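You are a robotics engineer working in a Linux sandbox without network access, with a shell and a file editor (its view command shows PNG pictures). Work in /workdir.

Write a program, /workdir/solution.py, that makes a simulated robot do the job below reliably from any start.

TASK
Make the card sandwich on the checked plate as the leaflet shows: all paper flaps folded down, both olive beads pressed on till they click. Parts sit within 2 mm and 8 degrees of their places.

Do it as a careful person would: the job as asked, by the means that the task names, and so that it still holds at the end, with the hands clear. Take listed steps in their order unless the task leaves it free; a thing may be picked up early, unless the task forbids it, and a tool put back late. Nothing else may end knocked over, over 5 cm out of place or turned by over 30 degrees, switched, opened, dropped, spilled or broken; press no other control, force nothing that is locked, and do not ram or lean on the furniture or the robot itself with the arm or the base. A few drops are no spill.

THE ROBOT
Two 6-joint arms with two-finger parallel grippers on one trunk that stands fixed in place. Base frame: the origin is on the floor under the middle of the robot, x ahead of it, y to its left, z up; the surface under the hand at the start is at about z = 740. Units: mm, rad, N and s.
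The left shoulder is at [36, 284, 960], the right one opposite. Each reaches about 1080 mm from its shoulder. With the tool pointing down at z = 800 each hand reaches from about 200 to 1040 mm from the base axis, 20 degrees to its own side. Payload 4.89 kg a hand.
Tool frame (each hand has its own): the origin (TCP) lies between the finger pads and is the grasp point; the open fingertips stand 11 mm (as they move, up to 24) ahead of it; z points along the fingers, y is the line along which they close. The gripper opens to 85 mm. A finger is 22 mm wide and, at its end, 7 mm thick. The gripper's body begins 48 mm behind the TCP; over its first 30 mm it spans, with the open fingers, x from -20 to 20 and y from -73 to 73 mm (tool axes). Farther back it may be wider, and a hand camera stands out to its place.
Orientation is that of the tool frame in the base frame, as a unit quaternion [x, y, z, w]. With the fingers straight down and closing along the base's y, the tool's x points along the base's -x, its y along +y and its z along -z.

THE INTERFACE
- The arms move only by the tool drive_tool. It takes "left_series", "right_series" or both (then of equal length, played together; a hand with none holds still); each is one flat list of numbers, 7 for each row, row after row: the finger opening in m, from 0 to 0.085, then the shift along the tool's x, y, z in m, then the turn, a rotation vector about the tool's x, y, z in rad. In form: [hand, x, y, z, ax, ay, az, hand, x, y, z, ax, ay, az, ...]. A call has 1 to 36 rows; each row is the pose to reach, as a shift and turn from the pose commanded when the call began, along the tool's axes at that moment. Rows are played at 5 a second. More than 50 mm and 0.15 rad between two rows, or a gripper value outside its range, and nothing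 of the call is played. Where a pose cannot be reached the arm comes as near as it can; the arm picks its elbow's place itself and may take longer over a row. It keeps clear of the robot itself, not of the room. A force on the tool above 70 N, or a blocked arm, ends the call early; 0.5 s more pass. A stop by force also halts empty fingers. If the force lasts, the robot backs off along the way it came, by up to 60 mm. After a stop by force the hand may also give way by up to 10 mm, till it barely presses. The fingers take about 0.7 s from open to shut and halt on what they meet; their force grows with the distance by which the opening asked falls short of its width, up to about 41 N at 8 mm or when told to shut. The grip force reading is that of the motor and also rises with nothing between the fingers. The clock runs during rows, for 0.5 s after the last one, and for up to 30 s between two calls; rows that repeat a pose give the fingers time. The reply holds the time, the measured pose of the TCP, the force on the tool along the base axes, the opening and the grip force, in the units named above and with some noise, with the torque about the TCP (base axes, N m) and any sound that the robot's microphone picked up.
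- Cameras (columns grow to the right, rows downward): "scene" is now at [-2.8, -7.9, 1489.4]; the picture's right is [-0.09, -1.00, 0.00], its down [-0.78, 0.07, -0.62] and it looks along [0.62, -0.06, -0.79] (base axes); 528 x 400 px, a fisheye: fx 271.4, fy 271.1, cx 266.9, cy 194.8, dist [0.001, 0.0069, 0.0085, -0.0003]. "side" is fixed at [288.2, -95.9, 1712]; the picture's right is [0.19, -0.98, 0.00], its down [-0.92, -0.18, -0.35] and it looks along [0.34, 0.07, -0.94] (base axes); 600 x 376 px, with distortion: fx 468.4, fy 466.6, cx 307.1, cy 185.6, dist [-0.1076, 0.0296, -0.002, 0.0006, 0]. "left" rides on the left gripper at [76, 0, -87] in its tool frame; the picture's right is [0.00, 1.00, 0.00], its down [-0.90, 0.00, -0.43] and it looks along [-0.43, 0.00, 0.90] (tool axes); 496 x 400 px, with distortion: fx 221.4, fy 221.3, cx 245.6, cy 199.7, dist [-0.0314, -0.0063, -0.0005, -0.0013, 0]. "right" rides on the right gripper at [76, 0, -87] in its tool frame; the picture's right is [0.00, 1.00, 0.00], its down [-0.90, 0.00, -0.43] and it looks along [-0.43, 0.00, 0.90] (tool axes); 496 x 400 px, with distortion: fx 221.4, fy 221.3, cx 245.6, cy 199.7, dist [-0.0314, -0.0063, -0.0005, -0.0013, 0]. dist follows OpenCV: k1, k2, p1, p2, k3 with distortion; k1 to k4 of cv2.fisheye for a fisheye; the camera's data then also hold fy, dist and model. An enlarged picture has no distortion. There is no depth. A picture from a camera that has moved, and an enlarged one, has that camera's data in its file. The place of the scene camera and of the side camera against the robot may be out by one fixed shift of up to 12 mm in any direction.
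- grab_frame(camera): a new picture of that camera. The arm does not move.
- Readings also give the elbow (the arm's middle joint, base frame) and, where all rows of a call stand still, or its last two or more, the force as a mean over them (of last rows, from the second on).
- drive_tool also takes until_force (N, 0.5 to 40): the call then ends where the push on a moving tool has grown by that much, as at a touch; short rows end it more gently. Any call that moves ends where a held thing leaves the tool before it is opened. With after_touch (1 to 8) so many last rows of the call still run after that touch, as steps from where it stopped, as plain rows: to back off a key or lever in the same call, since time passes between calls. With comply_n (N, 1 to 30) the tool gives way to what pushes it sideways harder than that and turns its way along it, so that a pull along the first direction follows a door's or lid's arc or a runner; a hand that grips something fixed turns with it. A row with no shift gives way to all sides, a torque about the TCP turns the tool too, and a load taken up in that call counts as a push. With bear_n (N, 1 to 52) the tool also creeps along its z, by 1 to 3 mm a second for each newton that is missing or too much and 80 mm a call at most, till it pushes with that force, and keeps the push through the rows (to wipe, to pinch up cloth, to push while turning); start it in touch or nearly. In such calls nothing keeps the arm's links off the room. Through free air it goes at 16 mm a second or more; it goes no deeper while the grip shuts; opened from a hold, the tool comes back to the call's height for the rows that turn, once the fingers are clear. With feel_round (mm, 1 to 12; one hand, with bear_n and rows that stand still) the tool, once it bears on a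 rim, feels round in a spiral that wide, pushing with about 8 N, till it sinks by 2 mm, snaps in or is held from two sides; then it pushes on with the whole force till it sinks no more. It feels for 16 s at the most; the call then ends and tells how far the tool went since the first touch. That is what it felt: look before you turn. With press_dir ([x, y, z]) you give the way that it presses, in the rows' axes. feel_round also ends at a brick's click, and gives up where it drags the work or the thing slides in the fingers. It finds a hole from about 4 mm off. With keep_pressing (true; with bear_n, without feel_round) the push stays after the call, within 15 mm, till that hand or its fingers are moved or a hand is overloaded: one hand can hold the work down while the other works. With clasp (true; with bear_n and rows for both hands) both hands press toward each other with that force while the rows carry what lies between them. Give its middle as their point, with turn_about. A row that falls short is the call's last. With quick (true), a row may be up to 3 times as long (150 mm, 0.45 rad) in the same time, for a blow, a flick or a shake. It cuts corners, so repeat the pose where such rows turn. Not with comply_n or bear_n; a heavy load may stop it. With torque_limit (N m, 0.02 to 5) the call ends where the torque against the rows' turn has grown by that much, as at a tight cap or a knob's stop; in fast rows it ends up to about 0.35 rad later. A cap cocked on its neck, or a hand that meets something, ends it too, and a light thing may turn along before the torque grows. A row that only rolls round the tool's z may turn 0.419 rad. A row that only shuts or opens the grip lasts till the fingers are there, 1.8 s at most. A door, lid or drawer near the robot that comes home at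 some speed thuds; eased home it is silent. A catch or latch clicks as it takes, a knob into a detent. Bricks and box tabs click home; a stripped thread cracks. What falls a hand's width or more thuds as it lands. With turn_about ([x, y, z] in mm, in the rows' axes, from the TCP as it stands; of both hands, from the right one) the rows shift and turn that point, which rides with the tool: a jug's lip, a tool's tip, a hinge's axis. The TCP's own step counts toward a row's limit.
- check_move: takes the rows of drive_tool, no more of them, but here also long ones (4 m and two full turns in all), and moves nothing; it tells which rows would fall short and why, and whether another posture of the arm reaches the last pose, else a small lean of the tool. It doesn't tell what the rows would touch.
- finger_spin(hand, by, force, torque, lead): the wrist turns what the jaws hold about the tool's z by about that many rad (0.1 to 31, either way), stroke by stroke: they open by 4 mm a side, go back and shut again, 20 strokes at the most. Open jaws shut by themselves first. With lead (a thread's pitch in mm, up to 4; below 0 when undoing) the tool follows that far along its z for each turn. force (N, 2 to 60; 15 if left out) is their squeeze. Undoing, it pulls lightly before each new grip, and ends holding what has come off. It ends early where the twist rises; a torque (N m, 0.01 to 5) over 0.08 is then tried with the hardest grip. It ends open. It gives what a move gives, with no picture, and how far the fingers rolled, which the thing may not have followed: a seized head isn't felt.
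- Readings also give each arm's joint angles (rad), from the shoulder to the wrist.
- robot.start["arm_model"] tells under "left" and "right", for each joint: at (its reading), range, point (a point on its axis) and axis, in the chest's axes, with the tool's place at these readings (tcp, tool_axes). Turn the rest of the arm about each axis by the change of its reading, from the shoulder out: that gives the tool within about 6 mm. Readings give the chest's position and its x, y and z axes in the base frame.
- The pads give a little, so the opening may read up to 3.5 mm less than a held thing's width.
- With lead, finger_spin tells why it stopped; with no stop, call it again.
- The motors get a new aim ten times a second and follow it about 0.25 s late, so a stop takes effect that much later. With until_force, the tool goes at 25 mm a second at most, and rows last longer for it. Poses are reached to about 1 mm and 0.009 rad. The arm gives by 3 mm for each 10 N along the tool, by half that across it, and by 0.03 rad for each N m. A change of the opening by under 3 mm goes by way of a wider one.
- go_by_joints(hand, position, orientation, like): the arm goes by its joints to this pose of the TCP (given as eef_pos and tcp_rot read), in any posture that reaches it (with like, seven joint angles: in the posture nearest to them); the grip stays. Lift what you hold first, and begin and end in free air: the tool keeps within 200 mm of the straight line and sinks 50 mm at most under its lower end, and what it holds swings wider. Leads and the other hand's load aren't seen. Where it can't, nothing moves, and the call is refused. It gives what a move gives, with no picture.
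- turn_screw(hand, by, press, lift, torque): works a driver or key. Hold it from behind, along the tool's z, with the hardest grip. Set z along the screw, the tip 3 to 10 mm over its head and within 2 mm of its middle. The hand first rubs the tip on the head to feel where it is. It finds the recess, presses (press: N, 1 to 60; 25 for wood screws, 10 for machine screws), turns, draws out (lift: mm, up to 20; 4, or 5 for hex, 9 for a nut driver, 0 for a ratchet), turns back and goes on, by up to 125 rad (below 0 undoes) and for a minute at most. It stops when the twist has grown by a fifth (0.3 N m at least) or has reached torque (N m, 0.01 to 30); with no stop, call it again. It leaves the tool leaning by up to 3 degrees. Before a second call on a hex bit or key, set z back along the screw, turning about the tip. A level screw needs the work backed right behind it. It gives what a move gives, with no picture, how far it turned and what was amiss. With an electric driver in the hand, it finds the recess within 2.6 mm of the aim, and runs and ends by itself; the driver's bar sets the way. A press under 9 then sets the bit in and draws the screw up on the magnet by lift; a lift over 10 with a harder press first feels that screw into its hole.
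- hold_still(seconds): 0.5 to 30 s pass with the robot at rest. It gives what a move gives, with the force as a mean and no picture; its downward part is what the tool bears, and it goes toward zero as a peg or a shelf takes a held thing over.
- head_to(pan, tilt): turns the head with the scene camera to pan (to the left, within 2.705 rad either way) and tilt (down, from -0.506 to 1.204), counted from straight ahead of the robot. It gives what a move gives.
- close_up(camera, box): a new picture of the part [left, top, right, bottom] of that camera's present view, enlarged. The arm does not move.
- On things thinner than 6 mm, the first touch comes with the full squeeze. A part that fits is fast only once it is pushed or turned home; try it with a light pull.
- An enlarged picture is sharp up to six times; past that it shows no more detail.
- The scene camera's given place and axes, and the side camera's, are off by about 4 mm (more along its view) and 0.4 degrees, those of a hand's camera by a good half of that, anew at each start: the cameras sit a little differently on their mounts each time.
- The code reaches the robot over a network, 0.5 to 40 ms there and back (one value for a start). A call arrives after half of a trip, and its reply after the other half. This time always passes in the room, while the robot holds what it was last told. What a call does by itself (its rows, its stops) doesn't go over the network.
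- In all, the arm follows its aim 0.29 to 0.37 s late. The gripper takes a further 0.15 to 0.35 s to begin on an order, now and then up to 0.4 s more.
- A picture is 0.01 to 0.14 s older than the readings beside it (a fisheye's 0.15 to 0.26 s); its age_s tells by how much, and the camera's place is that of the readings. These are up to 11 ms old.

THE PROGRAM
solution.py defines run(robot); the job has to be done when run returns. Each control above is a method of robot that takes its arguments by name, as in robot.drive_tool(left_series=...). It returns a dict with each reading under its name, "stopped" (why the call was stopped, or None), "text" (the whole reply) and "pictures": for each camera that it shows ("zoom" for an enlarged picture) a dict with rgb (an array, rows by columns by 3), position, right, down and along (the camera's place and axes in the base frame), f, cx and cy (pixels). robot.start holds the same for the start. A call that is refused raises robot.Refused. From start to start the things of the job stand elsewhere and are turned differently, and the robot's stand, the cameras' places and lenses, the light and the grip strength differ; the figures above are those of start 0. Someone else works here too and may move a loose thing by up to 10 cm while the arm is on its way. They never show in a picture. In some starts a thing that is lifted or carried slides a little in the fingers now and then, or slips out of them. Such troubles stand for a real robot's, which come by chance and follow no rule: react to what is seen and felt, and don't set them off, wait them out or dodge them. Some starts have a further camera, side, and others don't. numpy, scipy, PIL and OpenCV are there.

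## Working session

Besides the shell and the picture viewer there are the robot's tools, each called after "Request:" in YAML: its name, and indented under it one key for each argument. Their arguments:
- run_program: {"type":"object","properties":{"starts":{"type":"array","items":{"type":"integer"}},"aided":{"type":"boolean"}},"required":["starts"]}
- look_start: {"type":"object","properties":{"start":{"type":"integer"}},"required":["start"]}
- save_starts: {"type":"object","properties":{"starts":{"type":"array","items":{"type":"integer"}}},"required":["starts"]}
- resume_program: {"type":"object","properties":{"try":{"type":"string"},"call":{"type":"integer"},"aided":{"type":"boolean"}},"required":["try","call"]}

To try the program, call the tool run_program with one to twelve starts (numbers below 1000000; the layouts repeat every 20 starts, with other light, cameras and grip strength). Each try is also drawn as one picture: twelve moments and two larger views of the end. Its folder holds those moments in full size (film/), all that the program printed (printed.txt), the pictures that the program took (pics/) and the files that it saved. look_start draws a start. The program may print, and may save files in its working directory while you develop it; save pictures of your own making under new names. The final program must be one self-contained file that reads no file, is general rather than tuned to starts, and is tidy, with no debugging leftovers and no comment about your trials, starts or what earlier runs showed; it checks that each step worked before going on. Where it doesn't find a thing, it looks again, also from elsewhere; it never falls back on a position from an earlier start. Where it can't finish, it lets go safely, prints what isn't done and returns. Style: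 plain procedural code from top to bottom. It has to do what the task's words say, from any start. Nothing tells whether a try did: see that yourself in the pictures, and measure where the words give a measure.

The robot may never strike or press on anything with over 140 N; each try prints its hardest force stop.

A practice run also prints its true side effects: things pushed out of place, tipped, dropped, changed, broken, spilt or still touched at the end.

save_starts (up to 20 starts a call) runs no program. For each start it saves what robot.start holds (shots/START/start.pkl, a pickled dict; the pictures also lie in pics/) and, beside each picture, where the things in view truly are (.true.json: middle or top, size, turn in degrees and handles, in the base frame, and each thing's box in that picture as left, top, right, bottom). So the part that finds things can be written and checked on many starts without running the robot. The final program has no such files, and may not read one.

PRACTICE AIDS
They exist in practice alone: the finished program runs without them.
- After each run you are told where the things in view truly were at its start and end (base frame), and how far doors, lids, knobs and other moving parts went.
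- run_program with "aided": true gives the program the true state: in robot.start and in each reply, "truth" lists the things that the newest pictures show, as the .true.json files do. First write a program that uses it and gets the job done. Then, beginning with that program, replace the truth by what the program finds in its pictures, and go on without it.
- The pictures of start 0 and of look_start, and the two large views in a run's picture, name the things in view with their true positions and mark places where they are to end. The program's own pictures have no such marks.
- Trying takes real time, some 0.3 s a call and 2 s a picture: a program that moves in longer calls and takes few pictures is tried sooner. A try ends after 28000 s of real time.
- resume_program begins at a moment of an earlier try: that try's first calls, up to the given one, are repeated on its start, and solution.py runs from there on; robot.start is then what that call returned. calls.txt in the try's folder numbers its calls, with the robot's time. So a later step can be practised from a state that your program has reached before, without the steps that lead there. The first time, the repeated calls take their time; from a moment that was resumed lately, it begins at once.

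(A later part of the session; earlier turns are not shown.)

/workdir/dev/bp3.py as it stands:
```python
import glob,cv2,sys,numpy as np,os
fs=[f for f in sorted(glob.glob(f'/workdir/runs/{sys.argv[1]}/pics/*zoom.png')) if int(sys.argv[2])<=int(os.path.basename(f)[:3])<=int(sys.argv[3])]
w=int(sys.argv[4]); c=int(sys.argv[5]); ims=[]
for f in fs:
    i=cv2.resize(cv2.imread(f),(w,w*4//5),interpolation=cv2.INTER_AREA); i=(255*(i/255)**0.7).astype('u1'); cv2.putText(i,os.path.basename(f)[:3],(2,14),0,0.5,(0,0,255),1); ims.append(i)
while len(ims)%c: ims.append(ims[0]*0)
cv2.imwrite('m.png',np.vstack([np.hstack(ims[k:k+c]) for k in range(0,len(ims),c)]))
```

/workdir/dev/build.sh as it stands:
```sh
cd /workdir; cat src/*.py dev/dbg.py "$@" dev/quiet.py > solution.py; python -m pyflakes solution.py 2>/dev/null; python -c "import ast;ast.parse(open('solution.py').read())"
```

```bash
cd /workdir; cat src/c_see.py
```

```text
# ---------------------------------------------------------------- searching the table

def stitch(views, middle, half, grain):
    """Blends views, favouring the darker exposures, into one that seems taken from far above."""
    points = lattice(middle, LEVEL, half, grain)
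    total, weights = 0.0, 1e-9
    for view in views:
        pixels, rgb = project(view, points), colours(view, points)
        inside = np.clip(np.minimum(pixels, view["rgb"].shape[1::-1] - pixels).min(2, keepdims=True), 0, 40)
        weight = inside * (300 / (rgb.sum(2, keepdims=True) + 30)) ** 6
        total, weights = total + rgb * weight, weights + weight
    return {"rgb": (total / weights).astype(np.float32), "middle": middle, "place": middle + UP * 1e5,
            "axes": np.array([[0.0, 1, 0], [1, 0, 0], [0, 0, -1]]), "f": 1e5 / grain,
            "centre": (np.array(points.shape[1::-1]) - 1) / 2}


def survey(standpoint):
    """Maps the table round the plate, each hand taking its own side."""
    centre = state["centre"]
    for hand, side in SIDE.items():
        travel(use(hand), make_pose(centre + np.multiply(standpoint, [1, side, 1])), opening=85, settle=2)
        views = [look(hand, centre + [x, y * side, 0], 100) for x in (-170, -10, 150) for y in (40, 220, 420)]
        state["maps"][hand] = stitch(views, centre + [0, 240 * side, 0], MAP_HALF, 0.5)
        dbg_save("map", state["maps"][hand])


def likely_places(spot, name):
    """Yields where to look for a thing: first by the maps at hand, then by new ones from other standpoints."""
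    for standpoint in [None, (-30, 190, 350), (-10, 130, 330), (-90, 270, 330)]:
        if standpoint:
            survey(standpoint)
            state["visited"] = []
        ranked = best_apart([place for view in state["maps"].values() for place in spot(view, name)])
        places = [point for _, point in ranked
                  if not any(name == sought and np.linalg.norm(point - seen) < 20 for sought, seen in state["visited"])]
        for point in places[:4 if standpoint else 1]:
            state["visited"].append((name, point))
            yield point


def search(spot, measure, name, expected=()):
    """Looks closely at the expected and then the likely places. Returns the nearer hand and what it measured."""
    for point in itertools.chain(expected, likely_places(spot, name)):
        hand = use("left" if point[1] > state["centre"][1] else "right")
        found = measure(hand, point, name)
        if found:
            return hand, *found
    raise Unfinished(f"the {name} was not found")


def best_apart(places):
    """Sorts (cost, point, ...) entries by cost and drops those close to a better one."""
    kept = []
    for place in sorted(places, key=lambda entry: entry[0]):
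        if all(np.linalg.norm(place[1] - other[1]) > 20 for other in kept):
            kept.append(place)
    return kept


def clutter(view, points):
    """How much the view's colours change across a grid of points."""
    light = np.log(cv2.GaussianBlur(colours(view, points), (0, 0), 1.0) + 25)
    return np.linalg.norm(np.concatenate(np.gradient(light, axis=(0, 1)), 2), axis=2)


def clear_grip(view, middle, axis, opening, tried):
    """The yaw, and the offset along the fingers' width, at which both fingers come down on plain ground."""
    local = lattice(0, LEVEL, 32, 0.5)
    points, radius = local + middle - UP * 5, np.linalg.norm(local, axis=2)
    colour = tint(cv2.GaussianBlur(colours(view, points), (0, 0), 2.0))
    strange = np.linalg.norm(colour - np.median(colour[abs(radius - 13) < 1], 0), axis=2)
    obstacle = (np.clip(strange - 0.05, 0, 0.1) + np.clip(clutter(view, points) - 0.03, 0, 0.1)) * (radius > 12)

    def cost(grip):
        yaw, offset = grip
        x, y, _ = np.moveaxis(local @ turn(yaw), 2, 0)
        fingers = (abs(x - offset) < 13) & (abs(y) > 7) & (abs(y) < opening / 2 + 9)
        awkward = 0.002 * abs(yaw) if axis[2] > 0.9 else 0.01 * abs(wrap(yaw - heading(axis), np.pi)) ** 0.5
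        repeats = sum(abs(wrap(yaw - old_yaw, np.pi)) < 0.3 and offset == old for old_yaw, old in tried)
        return obstacle[fingers].mean() + awkward + 0.0004 * abs(offset) + 0.02 * repeats

    yaws = wrap(np.arange(12) * np.pi / 12 + heading(axis), np.pi)
    dbg("grips", [(round(np.degrees(g[0])), g[1], round(float(cost(g)), 4)) for g in sorted(itertools.product(yaws, (0, -5, 5)), key=cost)[:4]])
    return min(itertools.product(yaws, (0, -5, 5)), key=cost)


# ---------------------------------------------------------------- seeing cards

def ring_scores(flat, grain):
    """How well the edges round each point of a flattened picture form a punched hole, up to 1."""
    light = np.log(cv2.GaussianBlur(flat, (0, 0), 1.0) + 25)
    gx, gy = np.gradient(light, grain, axis=(0, 1))
    xx, yy, xy = (gx * gx).sum(2), (gy * gy).sum(2), (gx * gy).sum(2)
    total = xx + yy + 0.002 / grain ** 2
    offsets = lattice(0, LEVEL, HOLE_RADIUS + 4 * grain, grain)
    ring = np.exp(-0.5 * ((np.linalg.norm(offsets, axis=2) - HOLE_RADIUS) / grain) ** 2)
    ring, angle = ring / ring.sum(), 2 * np.arctan2(offsets[..., 1], offsets[..., 0])
    return (cv2.filter2D((xx - yy) / total, -1, ring * np.cos(angle))
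            + cv2.filter2D(2 * xy / total, -1, ring * np.sin(angle)))


def find_holes(view, middle, axes, half, grain=0.2):
    """Pairs of holes a pin span apart in the given plane, as (score, two points), best first."""
    points = lattice(middle, axes, half, grain)
    score = ring_scores(colours(view, points), grain)
    peaks = (score == ndimage.maximum_filter(score, int(4 / grain))) & (score > 0.3)
    sides = [(np.roll(score, 1, k)[peaks], np.roll(score, -1, k)[peaks]) for k in (0, 1)]
    holes, score = points[peaks], score[peaks]
    for axis, (before, after) in zip(axes.T, sides):
        holes += np.outer((after - before) / (2 * score - before - after + 1e-9), axis * grain / 2)
    misfit = abs(np.linalg.norm(holes[:, None] - holes, axis=2) - PIN_SPAN)
    pairs = [(score[i] + score[j] - 0.05 * misfit[i, j], holes[[i, j]]) for i, j in np.argwhere(np.triu(misfit < 5))]
    return sorted(pairs, key=lambda pair: -pair[0])


def card_yaw(holes):
    plate_yaw = state["plate"][1]
    return plate_yaw + wrap(heading(holes[0] - holes[1]) - heading(PIN) - plate_yaw, np.pi)


def unlikeness(view, middle, axes):
    """For each card's name, how little the colours at this pose look like that card."""
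    local = lattice(0, LEVEL, 36, 0.5)
    rgb = colours(view, middle + local @ axes.T)
    radius = np.linalg.norm(local, axis=2)
    face = (abs(radius - 20.5) < 1.5) | (abs(radius - 11.25) < 0.75)
    beyond = (abs(local[..., :2]) - [30, 28.5]).max(2)
    rim = (abs(beyond - 2.5) < 1.5) & (abs(local[..., :2]).min(2) < 16)
    seen = np.r_[tint(rgb[radius < 8]).mean(0), tint(rgb[face]).mean(0)]
    crust = np.log((np.median(rgb[rim, 0]) + 5) / (np.median(rgb[face, 0]) + 5))
    state["dbg"] = (seen, round(crust, 2))
    return {name: np.linalg.norm(seen - card["tint"]) / (0.5 + np.linalg.norm(card["tint"]))
            + 0.2 * abs(crust - card.get("crust", crust)) for name, card in CARDS.items()}


def likest(view, middle, axes):
    """The entry of CARDS that the view shows at this pose; empty if it shows none."""
    costs = unlikeness(view, middle, axes)
    dbg("   shows", state["dbg"], [(n, round(float(costs[n]), 2)) for n in sorted(costs, key=costs.get)[:2]])
    name = min(costs, key=costs.get)
    return CARDS[name] if costs[name] < 0.4 else {}


def spot_card(view, name):
    """Places on a map that may hold this card, as (cost, point)."""
    pairs = find_holes(view, view["middle"], LEVEL, MAP_HALF, 0.5)
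    return [(unlikeness(view, middle, turn(card_yaw(holes)))[name] + 0.2 * cost, middle)
            for cost, middle, holes in best_apart([(-score, holes.mean(0), holes) for score, holes in pairs])]


def fit_holes(views, point):
    """The two holes of the card near the point, in space, or None. Level planes are tried before slanted ones."""
    fits = []
    leans = [np.zeros(3)] + [turn(k * np.pi / 4)[:, 0] * slant for slant in (0.33, 0.66, 1.0, 1.3) for k in range(8)]
    for plane in Rotation.from_rotvec(leans).as_matrix():
        for (score, holes), (other_score, others) in itertools.product(*(find_holes(view, point, plane, 48)[:4]
                                                                         for view in views)):
            if (holes[0] - holes[1]) @ (others[0] - others[1]) < 0:
                others = others[::-1]
            spots, misses = zip(*(triangulate(views, pair) for pair in zip(holes, others)))
            misfit = sum(misses) + abs(np.linalg.norm(spots[0] - spots[1]) - PIN_SPAN)
            if score + other_score > 1.7 and misfit < 1.5 and TABLE - 5 < spots[0][2] < TABLE + 100:
                fits.append((score + other_score - 0.3 * misfit, np.array(spots)))
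        if any(score > 2.8 for score, _ in fits):
            break
    dbg("holes", [round(float(f[0]), 2) for f in fits])
    return max(fits, key=lambda fit: fit[0])[1] if fits else None


def card_axes(views, holes):
    """The card's axes: of the planes through its holes, the one where both views show the same details, or None."""
    def details(view, axes):
        light = np.log(colours(view, lattice(holes.mean(0), axes, 28, 0.5)) + 25)
        return unit(np.tanh((cv2.GaussianBlur(light, (0, 0), 1) - cv2.GaussianBlur(light, (0, 0), 4)) / 0.03).ravel())

    flat, line = turn(card_yaw(holes)), unit(holes[0] - holes[1])
    rising = Rotation.from_rotvec(unit(np.cross(line, UP)) * np.arcsin(line[2])).as_matrix() @ flat
    options = Rotation.from_rotvec(np.outer(np.radians(np.arange(-75, 76)), line)).as_matrix() @ rising
    matches = [details(views[0], axes) @ details(views[1], axes) for axes in options]
    best = options[np.argmax(matches)]
    dbg("match", max(matches))
    if max(matches) < 0.55 or best[2, 2] < 0.2:
        return None
    return best if best[2, 2] < np.cos(0.1) else flat


def measure_card(hand, point, name):
    """Middle and axes of the named card's face, if it lies near the point or leans on a pin there."""
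    looks = [(point, 0)]
    if np.linalg.norm(point - state["plate"][0]) < PLATE_RADIUS:
        looks += [(np.r_[point[:2], state["plate"][0][2] + 35], outward) for outward in (95, -95)]
    for spot, outward in looks:
        views = look_twice(hand, spot, 50, outward)
        holes = fit_holes(views, spot)
        dbg("card", name, spot, None if holes is None else holes.mean(0)); dbg_save("card", (name, spot, *views))
        axes = None if holes is None else card_axes(views, holes)
        dbg("lean", axes is not None and np.degrees(lean_to(axes[:, 2])))
        if axes is not None and any(likest(view, holes.mean(0), axes) is CARDS[name] for view in views):
            return holes.mean(0), axes
    return None


# ---------------------------------------------------------------- seeing beads

def patches(mask):
    """The pixels of each connected patch of the mask."""
    labels, _ = ndimage.label(mask)
    return [np.argwhere(labels[box] == label)[:, ::-1] + [box[1].start, box[0].start]
            for label, box in enumerate(ndimage.find_objects(labels), 1)]


def olive_blobs(view, height):
    """The olive blobs about as large as a bead, each with its pixels per mm and the pixels of its red end."""
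    rgb = cv2.GaussianBlur(view["rgb"], (0, 0), 1.2)
    red, blue = np.moveaxis(tint(rgb), 2, 0)
    olive = (blue < -0.3) & (red < 0.03) & (rgb[..., 1] < 170)
    reds, blobs = patches((red > 0.45) & (blue > -0.5)), []
    for pixels in patches(ndimage.binary_opening(ndimage.binary_fill_holes(olive), iterations=2)):
        middle = pixels.mean(0)
        scale = view["f"] / np.linalg.norm(on_level(view, middle, height) - view["place"])
        if 80 < len(pixels) / scale ** 2 < 700:
            caps = [spot for spot in reds if len(spot) > scale ** 2 and np.hypot(*(spot - middle).T).max() < 14 * scale]
            cap = max(caps, key=lambda spot: rgb[spot[:, 1], spot[:, 0], 0].mean(), default=pixels[:0])
            outline = cv2.convexHull(np.r_[pixels, cap].astype(np.float32))[:, 0]
            blobs.append({"middle": middle, "outline": outline, "scale": scale, "cap": cap})
    return blobs


def blob_at(view, point):
    blobs = olive_blobs(view, point[2])
    return min(blobs, key=lambda blob: np.linalg.norm(blob["middle"] - project(view, point)), default=None)


def bead_misfit(view, blob, middle, axis):
    """By how many mm a bead at this pose differs from the blob, in outline and in its red end."""
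    angles = np.linspace(0, 2 * np.pi, 24, endpoint=False)
    circle = np.stack([np.cos(angles), np.sin(angles)], 1)
    across = circle @ Rotation.from_rotvec(lean_to(axis)).as_matrix()[:, :2].T
    surface = middle + BEAD[:, :1, None] * across + BEAD[:, 1:, None] * axis
    outline = (project(view, surface) @ circle.T).max((0, 1)) - (blob["outline"] @ circle.T).max(0)
    if len(blob["cap"]):
        cap = 0.3 * np.linalg.norm(project(view, middle + CAP_HEIGHT * axis) - blob["cap"].mean(0)) / blob["scale"]
    else:
        cap = 10 * max(0.0, axis @ unit(view["place"] - middle) - 0.1)
    return np.r_[(outline - 0.7 * outline.mean()) / blob["scale"], cap]


def fit_bead(views, point):
    """Middle and axis (toward the red end) of the bead near the point, or None."""
    blobs = [blob_at(view, point) for view in views]
    if None in blobs:
        return None
    sights = list(zip(views, blobs))
    middle, miss = triangulate(views, [on_level(view, blob["middle"], point[2]) for view, blob in sights])
    dbg("blob", point, middle, miss, [round(len(b["cap"]) / b["scale"] ** 2) for b in blobs])
    if miss > 2 or not TABLE < middle[2] < TABLE + 105:
        return None
    if all(len(blob["cap"]) > 15 * blob["scale"] ** 2 for blob in blobs):
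        cap, miss = triangulate(views, [on_level(view, blob["cap"].mean(0), point[2]) for view, blob in sights])
        dbg("cap", cap - CAP_HEIGHT * UP, cap - middle, miss)
        if miss < 1 and cap[2] > middle[2] + 3 and unit(cap - middle)[2] > 0.8:
            return cap - CAP_HEIGHT * UP, UP

    def misfit(x):
        errors = [bead_misfit(view, blob, x[:3], unit(x[3:])) for view, blob in sights]
        return np.concatenate([*errors, [x[3:] @ x[3:] - 1]])

    fit = min((least_squares(misfit, np.r_[middle, axis], loss="soft_l1", f_scale=0.5, max_nfev=30)
               for axis in (*LEVEL[:2], *-LEVEL[:2])), key=lambda result: result.cost)
    dbg("bead", fit.x, abs(fit.fun).mean(), np.median(fit.fun))
    return (fit.x[:3], unit(fit.x[3:])) if abs(fit.fun).mean() < 0.6 else None


def spot_beads(view, _):
    """Places on a map that may hold a bead. The stack and the leaflet's printed olives, far back, come last."""
    plate = state["plate"][0]
    places = [on_level(view, blob["middle"], plate[2]) for blob in olive_blobs(view, plate[2])]
    return [(place[0] - plate[0] if np.linalg.norm(place - plate) > PLATE_RADIUS else 215, place) for place in places]


def measure_bead(hand, point, _):
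    """Middle and axis of a loose bead near the point, or None."""
    views = look_twice(hand, point, 40)
    bead = fit_bead(views, point)
    dbg_save("bead", (point, *views))
    if bead and any(np.linalg.norm(bead[0] - seat_of(side)) < 8 for side in state["beads on"]):
        return None
    return bead
```

```bash
cd /workdir/dev; python bp3.py 043_start131 255 345 170 10; cp m.png m2.png; python bp3.py 043_start132 355 520 130 13
```

```text
(no output)
```

View /workdir/dev/m2.png

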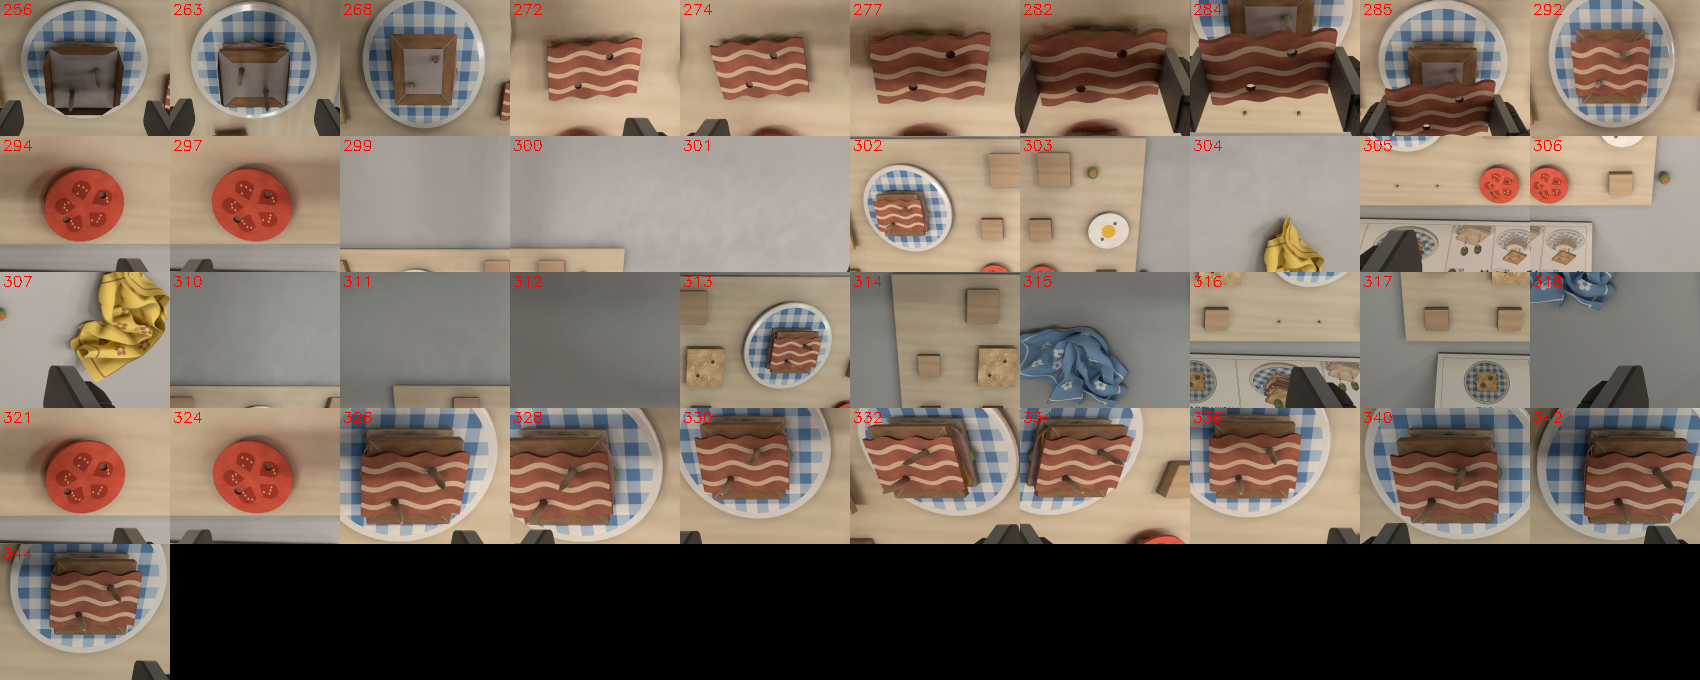

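View /workdir/dev/m.png

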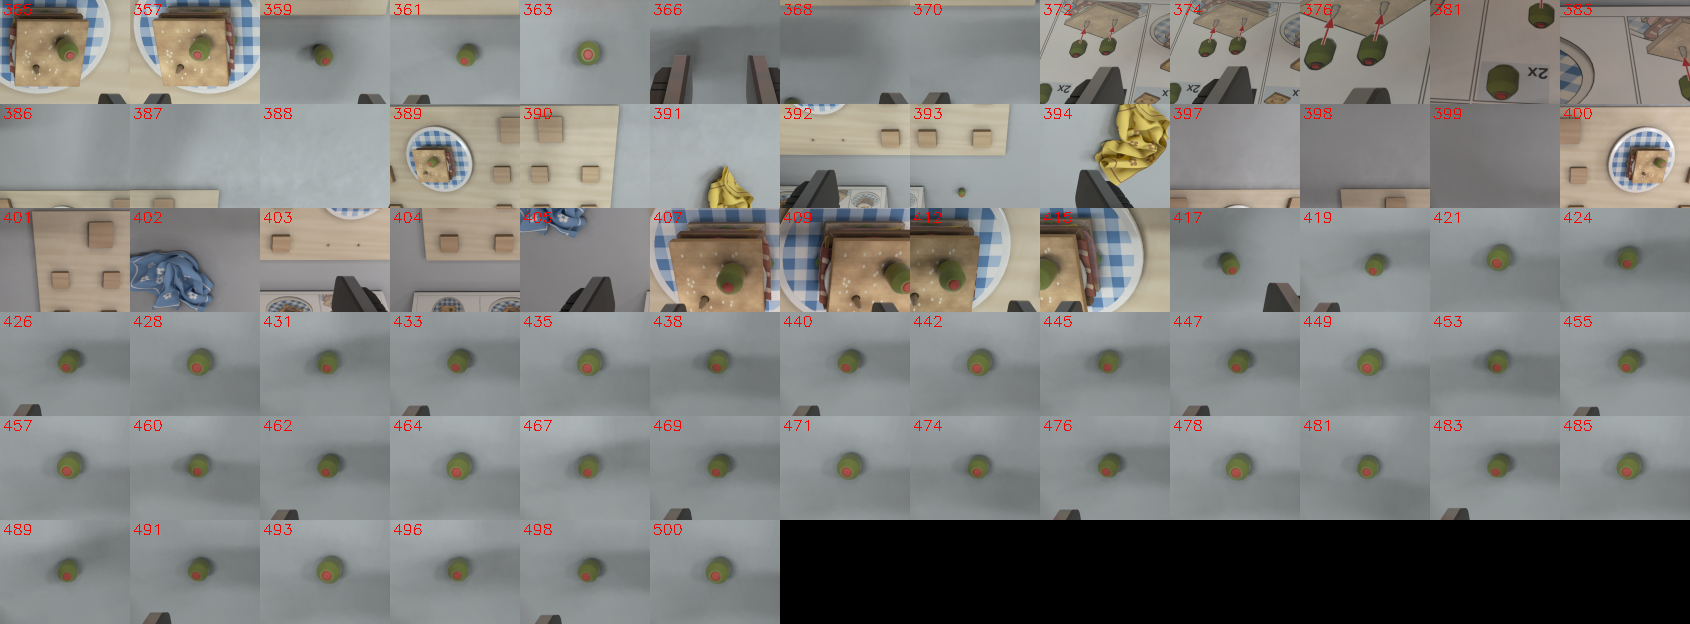

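```bash
cd /workdir; cat dev/quiet.py; bash dev/build.sh; cat dev/resume.py; cat src/b_plate.py
```

```text
_run=run
def run(robot):
    import sys,traceback,pickle
    out=sys.stdout; sys.stdout=open('log.txt','w')
    try: _run(Counted(robot))
    except Exception: traceback.print_exc(file=sys.stdout); pass
    finally:
        sys.stdout.close(); sys.stdout=out
        def small(x):
            if isinstance(x,dict) and 'rgb' in x: return dict(x,rgb=x['rgb'].astype('f2'))
            return tuple(small(y) for y in x) if isinstance(x,tuple) else x
        pickle.dump([small(s) for s in SAVED],open('saved.pkl','wb'))
        print(''.join(l for l in open('log.txt') if not l.startswith('['))[-300:])

def load_state(robot,f):
    import pickle
    state.update(pickle.load(open(f,'rb'))); state.update(robot=robot,reply=robot.start,maps={})
    state["aim"] = {hand: measured(hand) for hand in SIDE}
    state["opening"] = {hand: float(min(85,read(hand,'opening'))) for hand in SIDE}
# ---------------------------------------------------------------- the plate

def spot_checks(view, middle, half, grain, yaws):
    """Strength, middle and yaw of the best match with the plate's checks."""
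    points = lattice(middle, LEVEL, half, grain)
    blue = tint(colours(view, points)) @ [-1, 1]
    blue -= ndimage.gaussian_filter(blue, CHECK / grain)
    disc = np.linalg.norm(lattice(0, LEVEL, 6 * CHECK, grain), axis=2) < 6 * CHECK
    matches = []
    for yaw in yaws:
        phase = (points @ turn(yaw))[..., :2] * np.pi / CHECK
        waves = signal.fftconvolve(blue[..., None] * np.exp(1j * phase), disc[..., None] / disc.sum(), "same", (0, 1))
        strength = abs(waves).min(2)
        best = np.unravel_index(strength.argmax(), strength.shape)
        offset = wrap(np.angle(waves[best]) - phase[best] - np.pi / 2, np.pi) * CHECK / np.pi
        matches.append((strength[best], points[best] + turn(yaw)[:, :2] @ offset, yaw))
    return max(matches, key=lambda match: match[0])


def find_plate():
    """Rough place and yaw of the plate, from the head camera."""
    robot = state["robot"]
    for pan, tilt in [(0, 0.87), (0.45, 0.87), (-0.45, 0.87), (0, 0.65), (0, 1.1)]:
        robot.head_to(pan=pan, tilt=tilt)
        robot.hold_still(seconds=0.5)
        view = camera(robot.close_up(camera="scene", box=[164, 110, 364, 290])["pictures"]["zoom"])
        middle = on_level(view, view["centre"], TABLE + PLATE_HEIGHT)
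        strength, middle, yaw = spot_checks(view, middle, 400, 2.5, np.radians(np.arange(-45, 45, 3)))
        dbg("plate", strength, middle, yaw)
        if strength > 0.05:
            return middle, yaw
    raise Unfinished("the checked plate was not found")


def check_edges(view, middle, yaw):
    """Pixels on the visible edges between checks, with each edge's place, normal and polarity on the plate."""
    lines = [(i, j) for i in range(-5, 6) for j in np.arange(-5.5, 6) if np.hypot(i, j) < 5.6]
    spots = np.array([[i, j, 0] for i, j in lines] + [[j, i, 0] for i, j in lines]) * CHECK
    normals = np.repeat(LEVEL[:2], len(lines), 0)
    across = np.linspace(-3, 3, 61)
    cuts = spots[:, None] + normals[:, None] * across[:, None]
    rgb = np.array([colours(view, (cuts + normals[:, None, [1, 0, 2]] * along) @ turn(yaw).T + middle)
                    for along in np.linspace(-2.5, 2.5, 7)], float)
    slope = ndimage.gaussian_filter1d(rgb[..., 0].mean(0), 3, order=1, axis=1)
    weight = np.clip(abs(slope) - 0.4 * abs(slope).max(1, keepdims=True), 1e-9, None)
    offset = weight @ across / weight.sum(1)
    blue = tint(rgb.mean(0)) @ [-1, 1]
    free = (rgb[..., 2].min((0, 2)) > 0.6 * rgb[..., 2].max((0, 2))) & (abs(blue[:, 0] - blue[:, -1]) > 0.12)
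    seen = project(view, (spots + normals * offset[:, None])[free] @ turn(yaw).T + middle)
    return seen, spots[free], normals[free], np.sign(slope.sum(1))[free]


def edge_errors(view, edges, middle, yaw):
    """How far each seen edge lies from where a plate at this pose has it."""
    seen, spots, normals, _ = edges
    return (((on_level(view, seen, middle[2]) - middle) @ turn(yaw) - spots) * normals).sum(1)


def white_point(view, middle):
    """The colour cast, from the white checks."""
    rgb = colours(view, lattice(middle, LEVEL, 38, 1.0)).reshape(-1, 3) + 1
    blue = rgb[:, 2] / rgb[:, 0]
    white = rgb[(blue < np.quantile(blue, 0.2)) & (rgb[:, 1] > np.median(rgb[:, 1]))]
    white = white[white.max(1) <= max(250, np.quantile(white.max(1), 0.2))]
    return np.median(white / white[:, 1:2], 0)


def calibrate(hand, middle, yaw, distance):
    """Fits the hand camera's mounting error and the plate's pose to five views of the checks."""
    records = []
    for swing, pitch, farther in [(0, -0.2, 100), (1.4, 0, 10), (0.7, -0.35, 0), (-0.9, 0, 10), (0, 0.3, 0)]:
        move(hand, viewpoint(middle, distance + farther, -SIDE[hand] * swing, pitch), opening=85, settle=2)
        picture = snap(hand, middle, 68 if records else 90)
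        _, middle, yaw = spot_checks(camera(picture), middle, 100, 1.0, yaw + np.radians(np.arange(-2, 3)))
        records.append((picture, check_edges(camera(picture), middle, yaw)))

    def misfit(x):
        errors = [edge_errors(camera(shot, x[:7]), edges, x[7:10], x[10]) - edges[3] * x[11] for shot, edges in records]
        return np.concatenate([*errors, [x[6] * 20]])

    fit = least_squares(misfit, np.r_[np.zeros(7), middle, yaw, 0], loss="soft_l1", f_scale=0.1, x_scale="jac")
    view, middle = camera(picture, fit.x[:7]), fit.x[7:10]
    pins = np.array([PIN, -PIN])[:, None] + UP * np.linspace(5, 40, 15)[:, None]
    yaws = [fit.x[10], wrap(fit.x[10] + np.pi / 2, np.pi)]
    yaw = min(yaws, key=lambda angle: colours(view, middle + pins @ turn(angle).T)[..., 2].mean())
    state["fix"][hand], state["white"][hand], state["plate"] = fit.x[:7], white_point(view, middle), (middle, yaw)
    dbg("calib", hand, fit.x.round(4), yaw, np.median(abs(fit.fun)).round(3), len(fit.fun), state["white"][hand])
    return len(fit.fun) > 300 and np.median(abs(fit.fun)) < 0.25


def refine_plate(view, middle, yaw, leeway):
    """Updates the plate's pose, if the view shows it within leeway of this one."""
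    edges = check_edges(view, middle, yaw)
    if len(edges[0]) < 15:
        dbg("track few", len(edges[0]))
        return False
    fit = least_squares(lambda x: edge_errors(view, edges, middle + [x[0], x[1], 0], yaw + x[2] / 50),
                        np.zeros(3), loss="soft_l1", f_scale=0.1)
    dbg("track", leeway, middle + [*fit.x[:2], 0] - state["plate"][0], np.degrees(yaw + fit.x[2] / 50), len(fit.fun), (abs(fit.fun) < 0.4).sum())
    if abs(fit.x).max() > leeway or (abs(fit.fun) < 0.4).sum() < max(15, 0.55 * len(fit.fun)):
        return False
    state["plate"] = middle + [*fit.x[:2], 0], yaw + fit.x[2] / 50
    return True


def plate_in_place(hand):
    """Whether the loose plate is still where it was, judged from where the hand is now."""
    return refine_plate(look(hand, state["plate"][0], 70), *state["plate"], 1.5)


def follow_plate(hand):
    """Finds the plate again from straight above, and returns that view."""
    middle, yaw = state["plate"]
    for height, half in [(100, 70), (200, 170), (100, 70), (300, 250), (130, 75)]:
        travel(hand, make_pose(middle + [70, 0, height]), step=35, settle=2)
        view = look(hand, middle, half)
        strength, spot, angle = spot_checks(view, middle, half + 20, 2.0, yaw + np.radians(np.arange(-44, 45, 2)))
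        near = np.linalg.norm(spot - middle) < 12
        dbg("follow", strength, spot - middle, angle)
        if strength > 0.03:
            middle = spot
            if near and half < 100 and refine_plate(view, spot, angle, 2.5):
                return view
    raise Unfinished("the plate was lost from sight")
```

View /workdir/runs/043_start132/film.png

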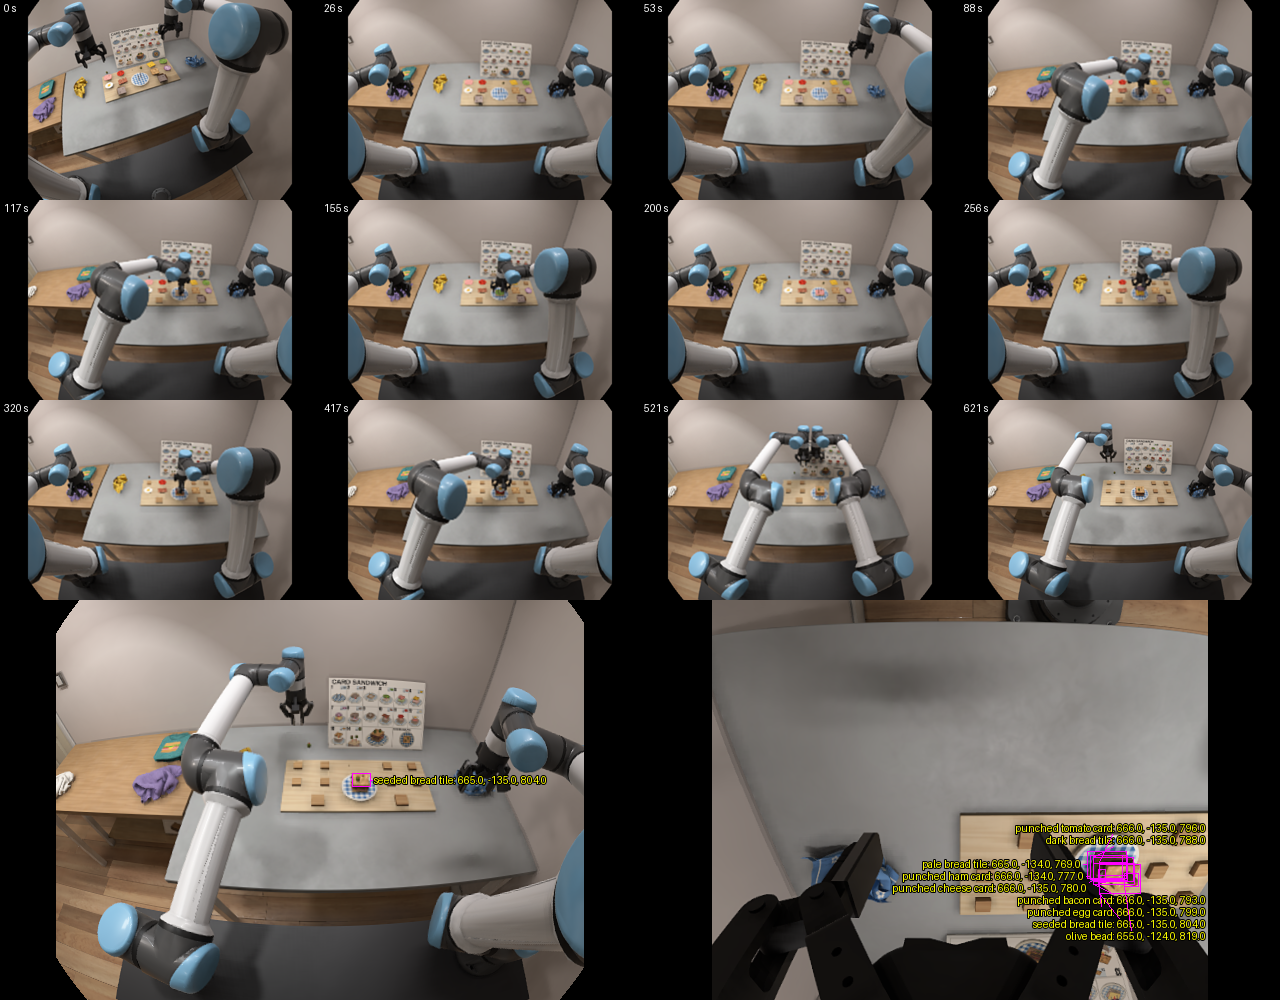

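Request:
run_program:
  starts: [131,132]

```text
start 131: the program ran to its end; ended at 534 s after 344 calls; force stops 0; side effects: none; picture: runs/044_start131/film.png
truly, at the start (base frame, mm): pale bread tile middle [557.0, 115.0, 767.0], turned -90.0 degrees; punched lettuce card middle [733.0, -265.0, 766.0], turned -86.0 degrees; punched ham card middle [733.0, 195.0, 766.0], turned -96.0 degrees; punched cheese card middle [733.0, -160.0, 766.0], turned -82.0 degrees; punched onion card middle [645.0, -265.0, 766.0], turned -93.0 degrees; dark bread tile middle [557.0, -185.0, 767.0], turned -90.0 degrees; punched bacon card middle [645.0, 90.0, 766.0], turned -86.0 degrees; punched tomato card middle [733.0, 90.0, 766.0], turned -96.0 degrees; punched egg card middle [645.0, 195.0, 766.0], turned -82.0 degrees; seeded bread tile middle [645.0, -160.0, 767.0], turned -90.0 degrees; olive bead middle [729.0, 261.0, 750.0], turned 40.0 degrees; olive bead middle [560.0, 170.0, 762.0], turned -178.0 degrees; pale bread tile left flap middle [557.0, 145.0, 775.0], turned to 70.0 degrees (shut 180.0, open 0.0); pale bread tile near flap middle [524.0, 115.0, 775.0], turned to 60.0 degrees (shut 180.0, open 0.0); dark bread tile right flap middle [557.0, -216.0, 775.0], turned to 67.0 degrees (shut 180.0, open 0.0); pale bread tile far flap middle [589.0, 115.0, 775.0], turned to 64.0 degrees (shut 180.0, open 0.0)
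truly, at the end (base frame, mm): pale bread tile middle [614.0, -36.0, 769.0], turned -90.0 degrees; punched lettuce card middle [613.0, -36.0, 774.0], turned -89.0 degrees; punched ham card middle [613.0, -36.0, 777.0], turned -89.0 degrees; punched cheese card middle [614.0, -36.0, 780.0], turned -89.0 degrees; punched onion card middle [614.0, -36.0, 783.0], turned -89.0 degrees; dark bread tile middle [614.0, -36.0, 788.0], turned -89.0 degrees; punched bacon card middle [614.0, -36.0, 793.0], turned -89.0 degrees; punched tomato card middle [614.0, -36.0, 796.0], turned -90.0 degrees; punched egg card middle [614.0, -36.0, 799.0], turned -90.0 degrees; seeded bread tile middle [613.0, -36.0, 804.0], turned -89.0 degrees; olive bead middle [625.0, -47.0, 819.0], turned 84.0 degrees; olive bead middle [603.0, -25.0, 819.0], turned 138.0 degrees; blue napkin middle [644.0, -508.0, 764.0], its own corners [[699.0, -451.0, 779.0], [635.0, -461.0, 753.0], [592.0, -610.0, 773.0], [722.0, -535.0, 754.0]], 25% lying open; yellow napkin middle [731.0, 440.0, 763.0], its own corners [[683.0, 455.0, 740.0], [653.0, 406.0, 792.0], [830.0, 419.0, 768.0], [771.0, 405.0, 740.0]], 20% lying open; dark bread tile right flap middle [614.0, -60.0, 791.0], turned to 180.0 degrees (shut 180.0, open 0.0)
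truly, parts that move: pale bread tile left flap turns from 180 (shut) to 0 (open) degrees: 70 at the start, 69.9 to 180 on the way, 180 at the end; pale bread tile near flap turns from 180 (shut) to 0 (open) degrees: 60 at the start, 60 to 180 on the way, 180 at the end; dark bread tile right flap turns from 180 (shut) to 0 (open) degrees: 67 at the start, 66.9 to 180 on the way, 180 at the end; pale bread tile far flap turns from 180 (shut) to 0 (open) degrees: 64 at the start, 64 to 180 on the way, 180 at the end; dark bread tile far flap turns from 180 (shut) to 0 (open) degrees: 64 at the start, 64 to 180 on the way, 180 at the end; dark bread tile near flap turns from 180 (shut) to 0 (open) degrees: 60 at the start, 60 to 180 on the way, 180 at the end; dark bread tile left flap turns from 180 (shut) to 0 (open) degrees: 70 at the start, 69.8 to 180 on the way, 180 at the end; pale bread tile right flap turns from 180 (shut) to 0 (open) degrees: 67 at the start, 67 to 180 on the way, 180 at the end

start 132: the program ran to its end; ended at 541 s after 344 calls; force stops 0; side effects: none; picture: runs/044_start132/film.png
truly, at the start (base frame, mm): pale bread tile middle [607.0, 15.0, 767.0], turned -90.0 degrees; punched lettuce card middle [783.0, -365.0, 766.0], turned -86.0 degrees; punched ham card middle [783.0, 95.0, 766.0], turned -96.0 degrees; punched cheese card middle [783.0, -260.0, 766.0], turned -82.0 degrees; punched onion card middle [695.0, -365.0, 766.0], turned -93.0 degrees; dark bread tile middle [607.0, -285.0, 767.0], turned -90.0 degrees; punched bacon card middle [695.0, -10.0, 766.0], turned -86.0 degrees; punched tomato card middle [783.0, -10.0, 766.0], turned -96.0 degrees; punched egg card middle [695.0, 95.0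, 766.0], turned -82.0 degrees; seeded bread tile middle [695.0, -260.0, 767.0], turned -90.0 degrees; olive bead middle [779.0, -176.0, 762.0], turned -127.0 degrees; olive bead middle [861.0, 99.0, 750.0], turned -44.0 degrees; dark bread tile right flap middle [607.0, -316.0, 775.0], turned to 67.0 degrees (shut 180.0, open 0.0); dark bread tile far flap middle [639.0, -285.0, 775.0], turned to 64.0 degrees (shut 180.0, open 0.0); dark bread tile near flap middle [574.0, -285.0, 775.0], turned to 60.0 degrees (shut 180.0, open 0.0); dark bread tile left flap middle [607.0, -255.0, 775.0], turned to 70.0 degrees (shut 180.0, open 0.0)
truly, at the end (base frame, mm): pale bread tile middle [664.0, -135.0, 769.0], turned -90.0 degrees; punched lettuce card middle [665.0, -134.0, 774.0], turned -89.0 degrees; punched ham card middle [665.0, -134.0, 777.0], turned -89.0 degrees; punched cheese card middle [665.0, -135.0, 780.0], turned -91.0 degrees; punched onion card middle [665.0, -134.0, 783.0], turned -90.0 degrees; dark bread tile middle [665.0, -134.0, 788.0], turned -90.0 degrees; punched bacon card middle [665.0, -134.0, 793.0], turned -90.0 degrees; punched tomato card middle [665.0, -135.0, 796.0], turned -90.0 degrees; punched egg card middle [665.0, -135.0, 799.0], turned -90.0 degrees; seeded bread tile middle [664.0, -135.0, 804.0], turned -89.0 degrees; olive bead middle [654.0, -124.0, 819.0], turned 157.0 degrees; olive bead middle [676.0, -146.0, 819.0], turned -90.0 degrees; blue napkin middle [694.0, -608.0, 764.0], its own corners [[749.0, -551.0, 779.0], [685.0, -561.0, 753.0], [642.0, -710.0, 773.0], [772.0, -635.0, 754.0]], 25% lying open; dark bread tile right flap middle [665.0, -158.0, 791.0], turned to 180.0 degrees (shut 180.0, open 0.0);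 dark bread tile near flap middle [639.0, -134.0, 791.0], turned to 180.0 degrees (shut 180.0, open 0.0); pale bread tile right flap middle [665.0, -159.0, 772.0], turned to 180.0 degrees (shut 180.0, open 0.0)
truly, parts that move: dark bread tile right flap turns from 180 (shut) to 0 (open) degrees: 67 at the start, 66.9 to 180 on the way, 180 at the end; dark bread tile far flap turns from 180 (shut) to 0 (open) degrees: 64 at the start, 64 to 180 on the way, 180 at the end; dark bread tile near flap turns from 180 (shut) to 0 (open) degrees: 60 at the start, 60 to 180 on the way, 180 at the end; dark bread tile left flap turns from 180 (shut) to 0 (open) degrees: 70 at the start, 69.8 to 180 on the way, 180 at the end; pale bread tile right flap turns from 180 (shut) to 0 (open) degrees: 67 at the start, 67 to 180 on the way, 180 at the end; pale bread tile near flap turns from 180 (shut) to 0 (open) degrees: 60 at the start, 60 to 180 on the way, 180 at the end; pale bread tile far flap turns from 180 (shut) to 0 (open) degrees: 64 at the start, 64 to 180 on the way, 180 at the end; pale bread tile left flap turns from 180 (shut) to 0 (open) degrees: 70 at the start, 69.9 to 180 on the way, 180 at the end
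```

```bash
cd /workdir; grep -A7 "===== tomato" runs/044_start131/log.txt | cut -c1-220; grep "calib" runs/044_start131/log.txt | cut -c1-220
python - <<'E'
import glob,re,collections,numpy as np
D=collections.defaultdict(list)
for f in sorted(glob.glob('runs/0[2-4]*/log.txt')):
    cur=None
    for l in open(f):
        m=re.match(r'\[\d+\] holes (\[.*\])',l)
        if m: h=eval(m.group(1))
        m=re.match(r'\[\d+\] card (\w+)',l)
        if m: cur=m.group(1)
        m=re.match(r'\[\d+\] match ([\d.]+)',l)
        if m and cur: D[cur].append((float(m.group(1)),max(h),f[5:-8]))
for k,v in D.items():
    print(k,len(v),'match',[(a,c) for a,b,c in sorted(v)[:4]],'med',np.median([a for a,b,c in v]),'holes',sorted(b for a,b,c in v)[:4])
E
ls runs/043_start131/pics | sed -n 1,6p; cat runs/043_start131/pics/294_zoom.json 2>/dev/null | head -c 600; sed -n 325,345p runs/043_start132/calls.txt | tr '\n' ';'
```

```text
[357] ===== tomato
[357] CHECKPOINT tomato 229
[361] holes [3.08, 1.88, 2.05]
[361] card tomato [732.42  89.89 765.12] [732.78  90.01 766.55]
[361] match 0.792
[361] lean [0. 0. 0.]
[361]    shows (array([ 1.14, -0.3 ,  1.19, -0.28], dtype=float32), np.float32(-0.09)) [('tomato', 0.02), ('bacon', 0.69)]
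[366]   call {'until_force': 8} l [732.4  91.3 799.7] [ 0.23 -0.01 -6.42] tip 784.9 F [-0.1, -0.1, -0.9] op 73.9 0.0  []
[22] calib right [  0.01  -1.61  -0.57  -0.     0.    -0.01   0.   615.03 -35.15 765.66   0.     0.04] 0.003 0.053 872 [1.06 1.   0.9 ]
[42] calib left [  2.1   -1.17   4.04  -0.     0.     0.    -0.   614.93 -35.16 765.12  -0.     0.01] -0.003 0.068 934 [1.11 1.   0.88]
pale 52 match [(0.493, '031_start7'), (0.52, '027_start0'), (0.578, '027_start0'), (0.616, '031_start7')] med 0.8654999999999999 holes [1.42, 3.23, 3.28, 3.3]
lettuce 32 match [(0.49, '027_start0'), (0.674, '028_start50'), (0.703, '028_start51'), (0.765, '027_start2')] med 0.8454999999999999 holes [2.93, 3.1, 3.26, 3.37]
ham 31 match [(0.724, '044_start131'), (0.766, '036_start115'), (0.792, '028_start55'), (0.798, '028_start51')] med 0.856 holes [3.11, 3.35, 3.36, 3.53]
cheese 55 match [(0.106, '027_start3'), (0.106, '027_start3'), (0.109, '027_start2'), (0.118, '027_start2')] med 0.77 holes [1.58, 1.6, 1.62, 1.65]
onion 25 match [(0.668, '028_start50'), (0.706, '025_start43'), (0.718, '028_start55'), (0.729, '025_start40')] med 0.827 holes [2.96, 3.07, 3.08, 3.09]
dark 25 match [(0.829, '028_start57'), (0.838, '036_start115'), (0.846, '028_start50'), (0.853, '027_start0')] med 0.882 holes [3.42, 3.54, 3.54, 3.54]
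bacon 25 match [(0.606, '036_start115'), (0.711, '044_start131'), (0.724, '028_start51'), (0.763, '028_start56')] med 0.898 holes [2.43, 2.44, 2.47, 2.48]
tomato 29 match [(0.564, '027_start0'), (0.607, '027_start0'), (0.646, '028_start56'), (0.707, '025_start41')] med 0.789 holes [1.59, 1.64, 2.23, 2.87]
egg 27 match [(0.769, '036_start115'), (0.793, '027_start0'), (0.808, '028_start56'), (0.831, '025_start43')] med 0.904 holes [2.98, 3.3, 3.59, 3.62]
seeded 25 match [(0.817, '028_start57'), (0.838, '027_start0'), (0.868, '028_start50'), (0.886, '025_start43')] med 0.939 holes [3.22, 3.54, 3.57, 3.57]
000_left.json
000_left.png
000_right.json
000_right.png
000_scene.json
000_scene.png
{"position": [636.9, 34.0, 967.7], "right": [-0.0001, 1.0, 0.0015], "down": [0.9023, -0.0006, 0.4312], "along": [0.4312, 0.0014, -0.9023], "f": 879.3, "cx": 30.7, "cy": 203.6, "age_s": 0.02}325 505.9 s close_up;326 507.8 s drive_tool;327 507.8 s close_up;328 509.5 s drive_tool;329 509.5 s close_up;330 512.1 s drive_tool;331 512.1 s close_up;332 513.0 s drive_tool;333 513.0 s close_up;334 514.0 s drive_tool;335 514.0 s close_up;336 516.5 s drive_tool;337 517.6 s drive_tool;338 521.3 s drive_tool;339 521.3 s close_up;340 522.9 s drive_tool;341 523.0 s close_up;342 524.3 s drive_tool;343 527.1 s drive_tool;344 527.2 s close_up;345 527.2 s close_up;
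```

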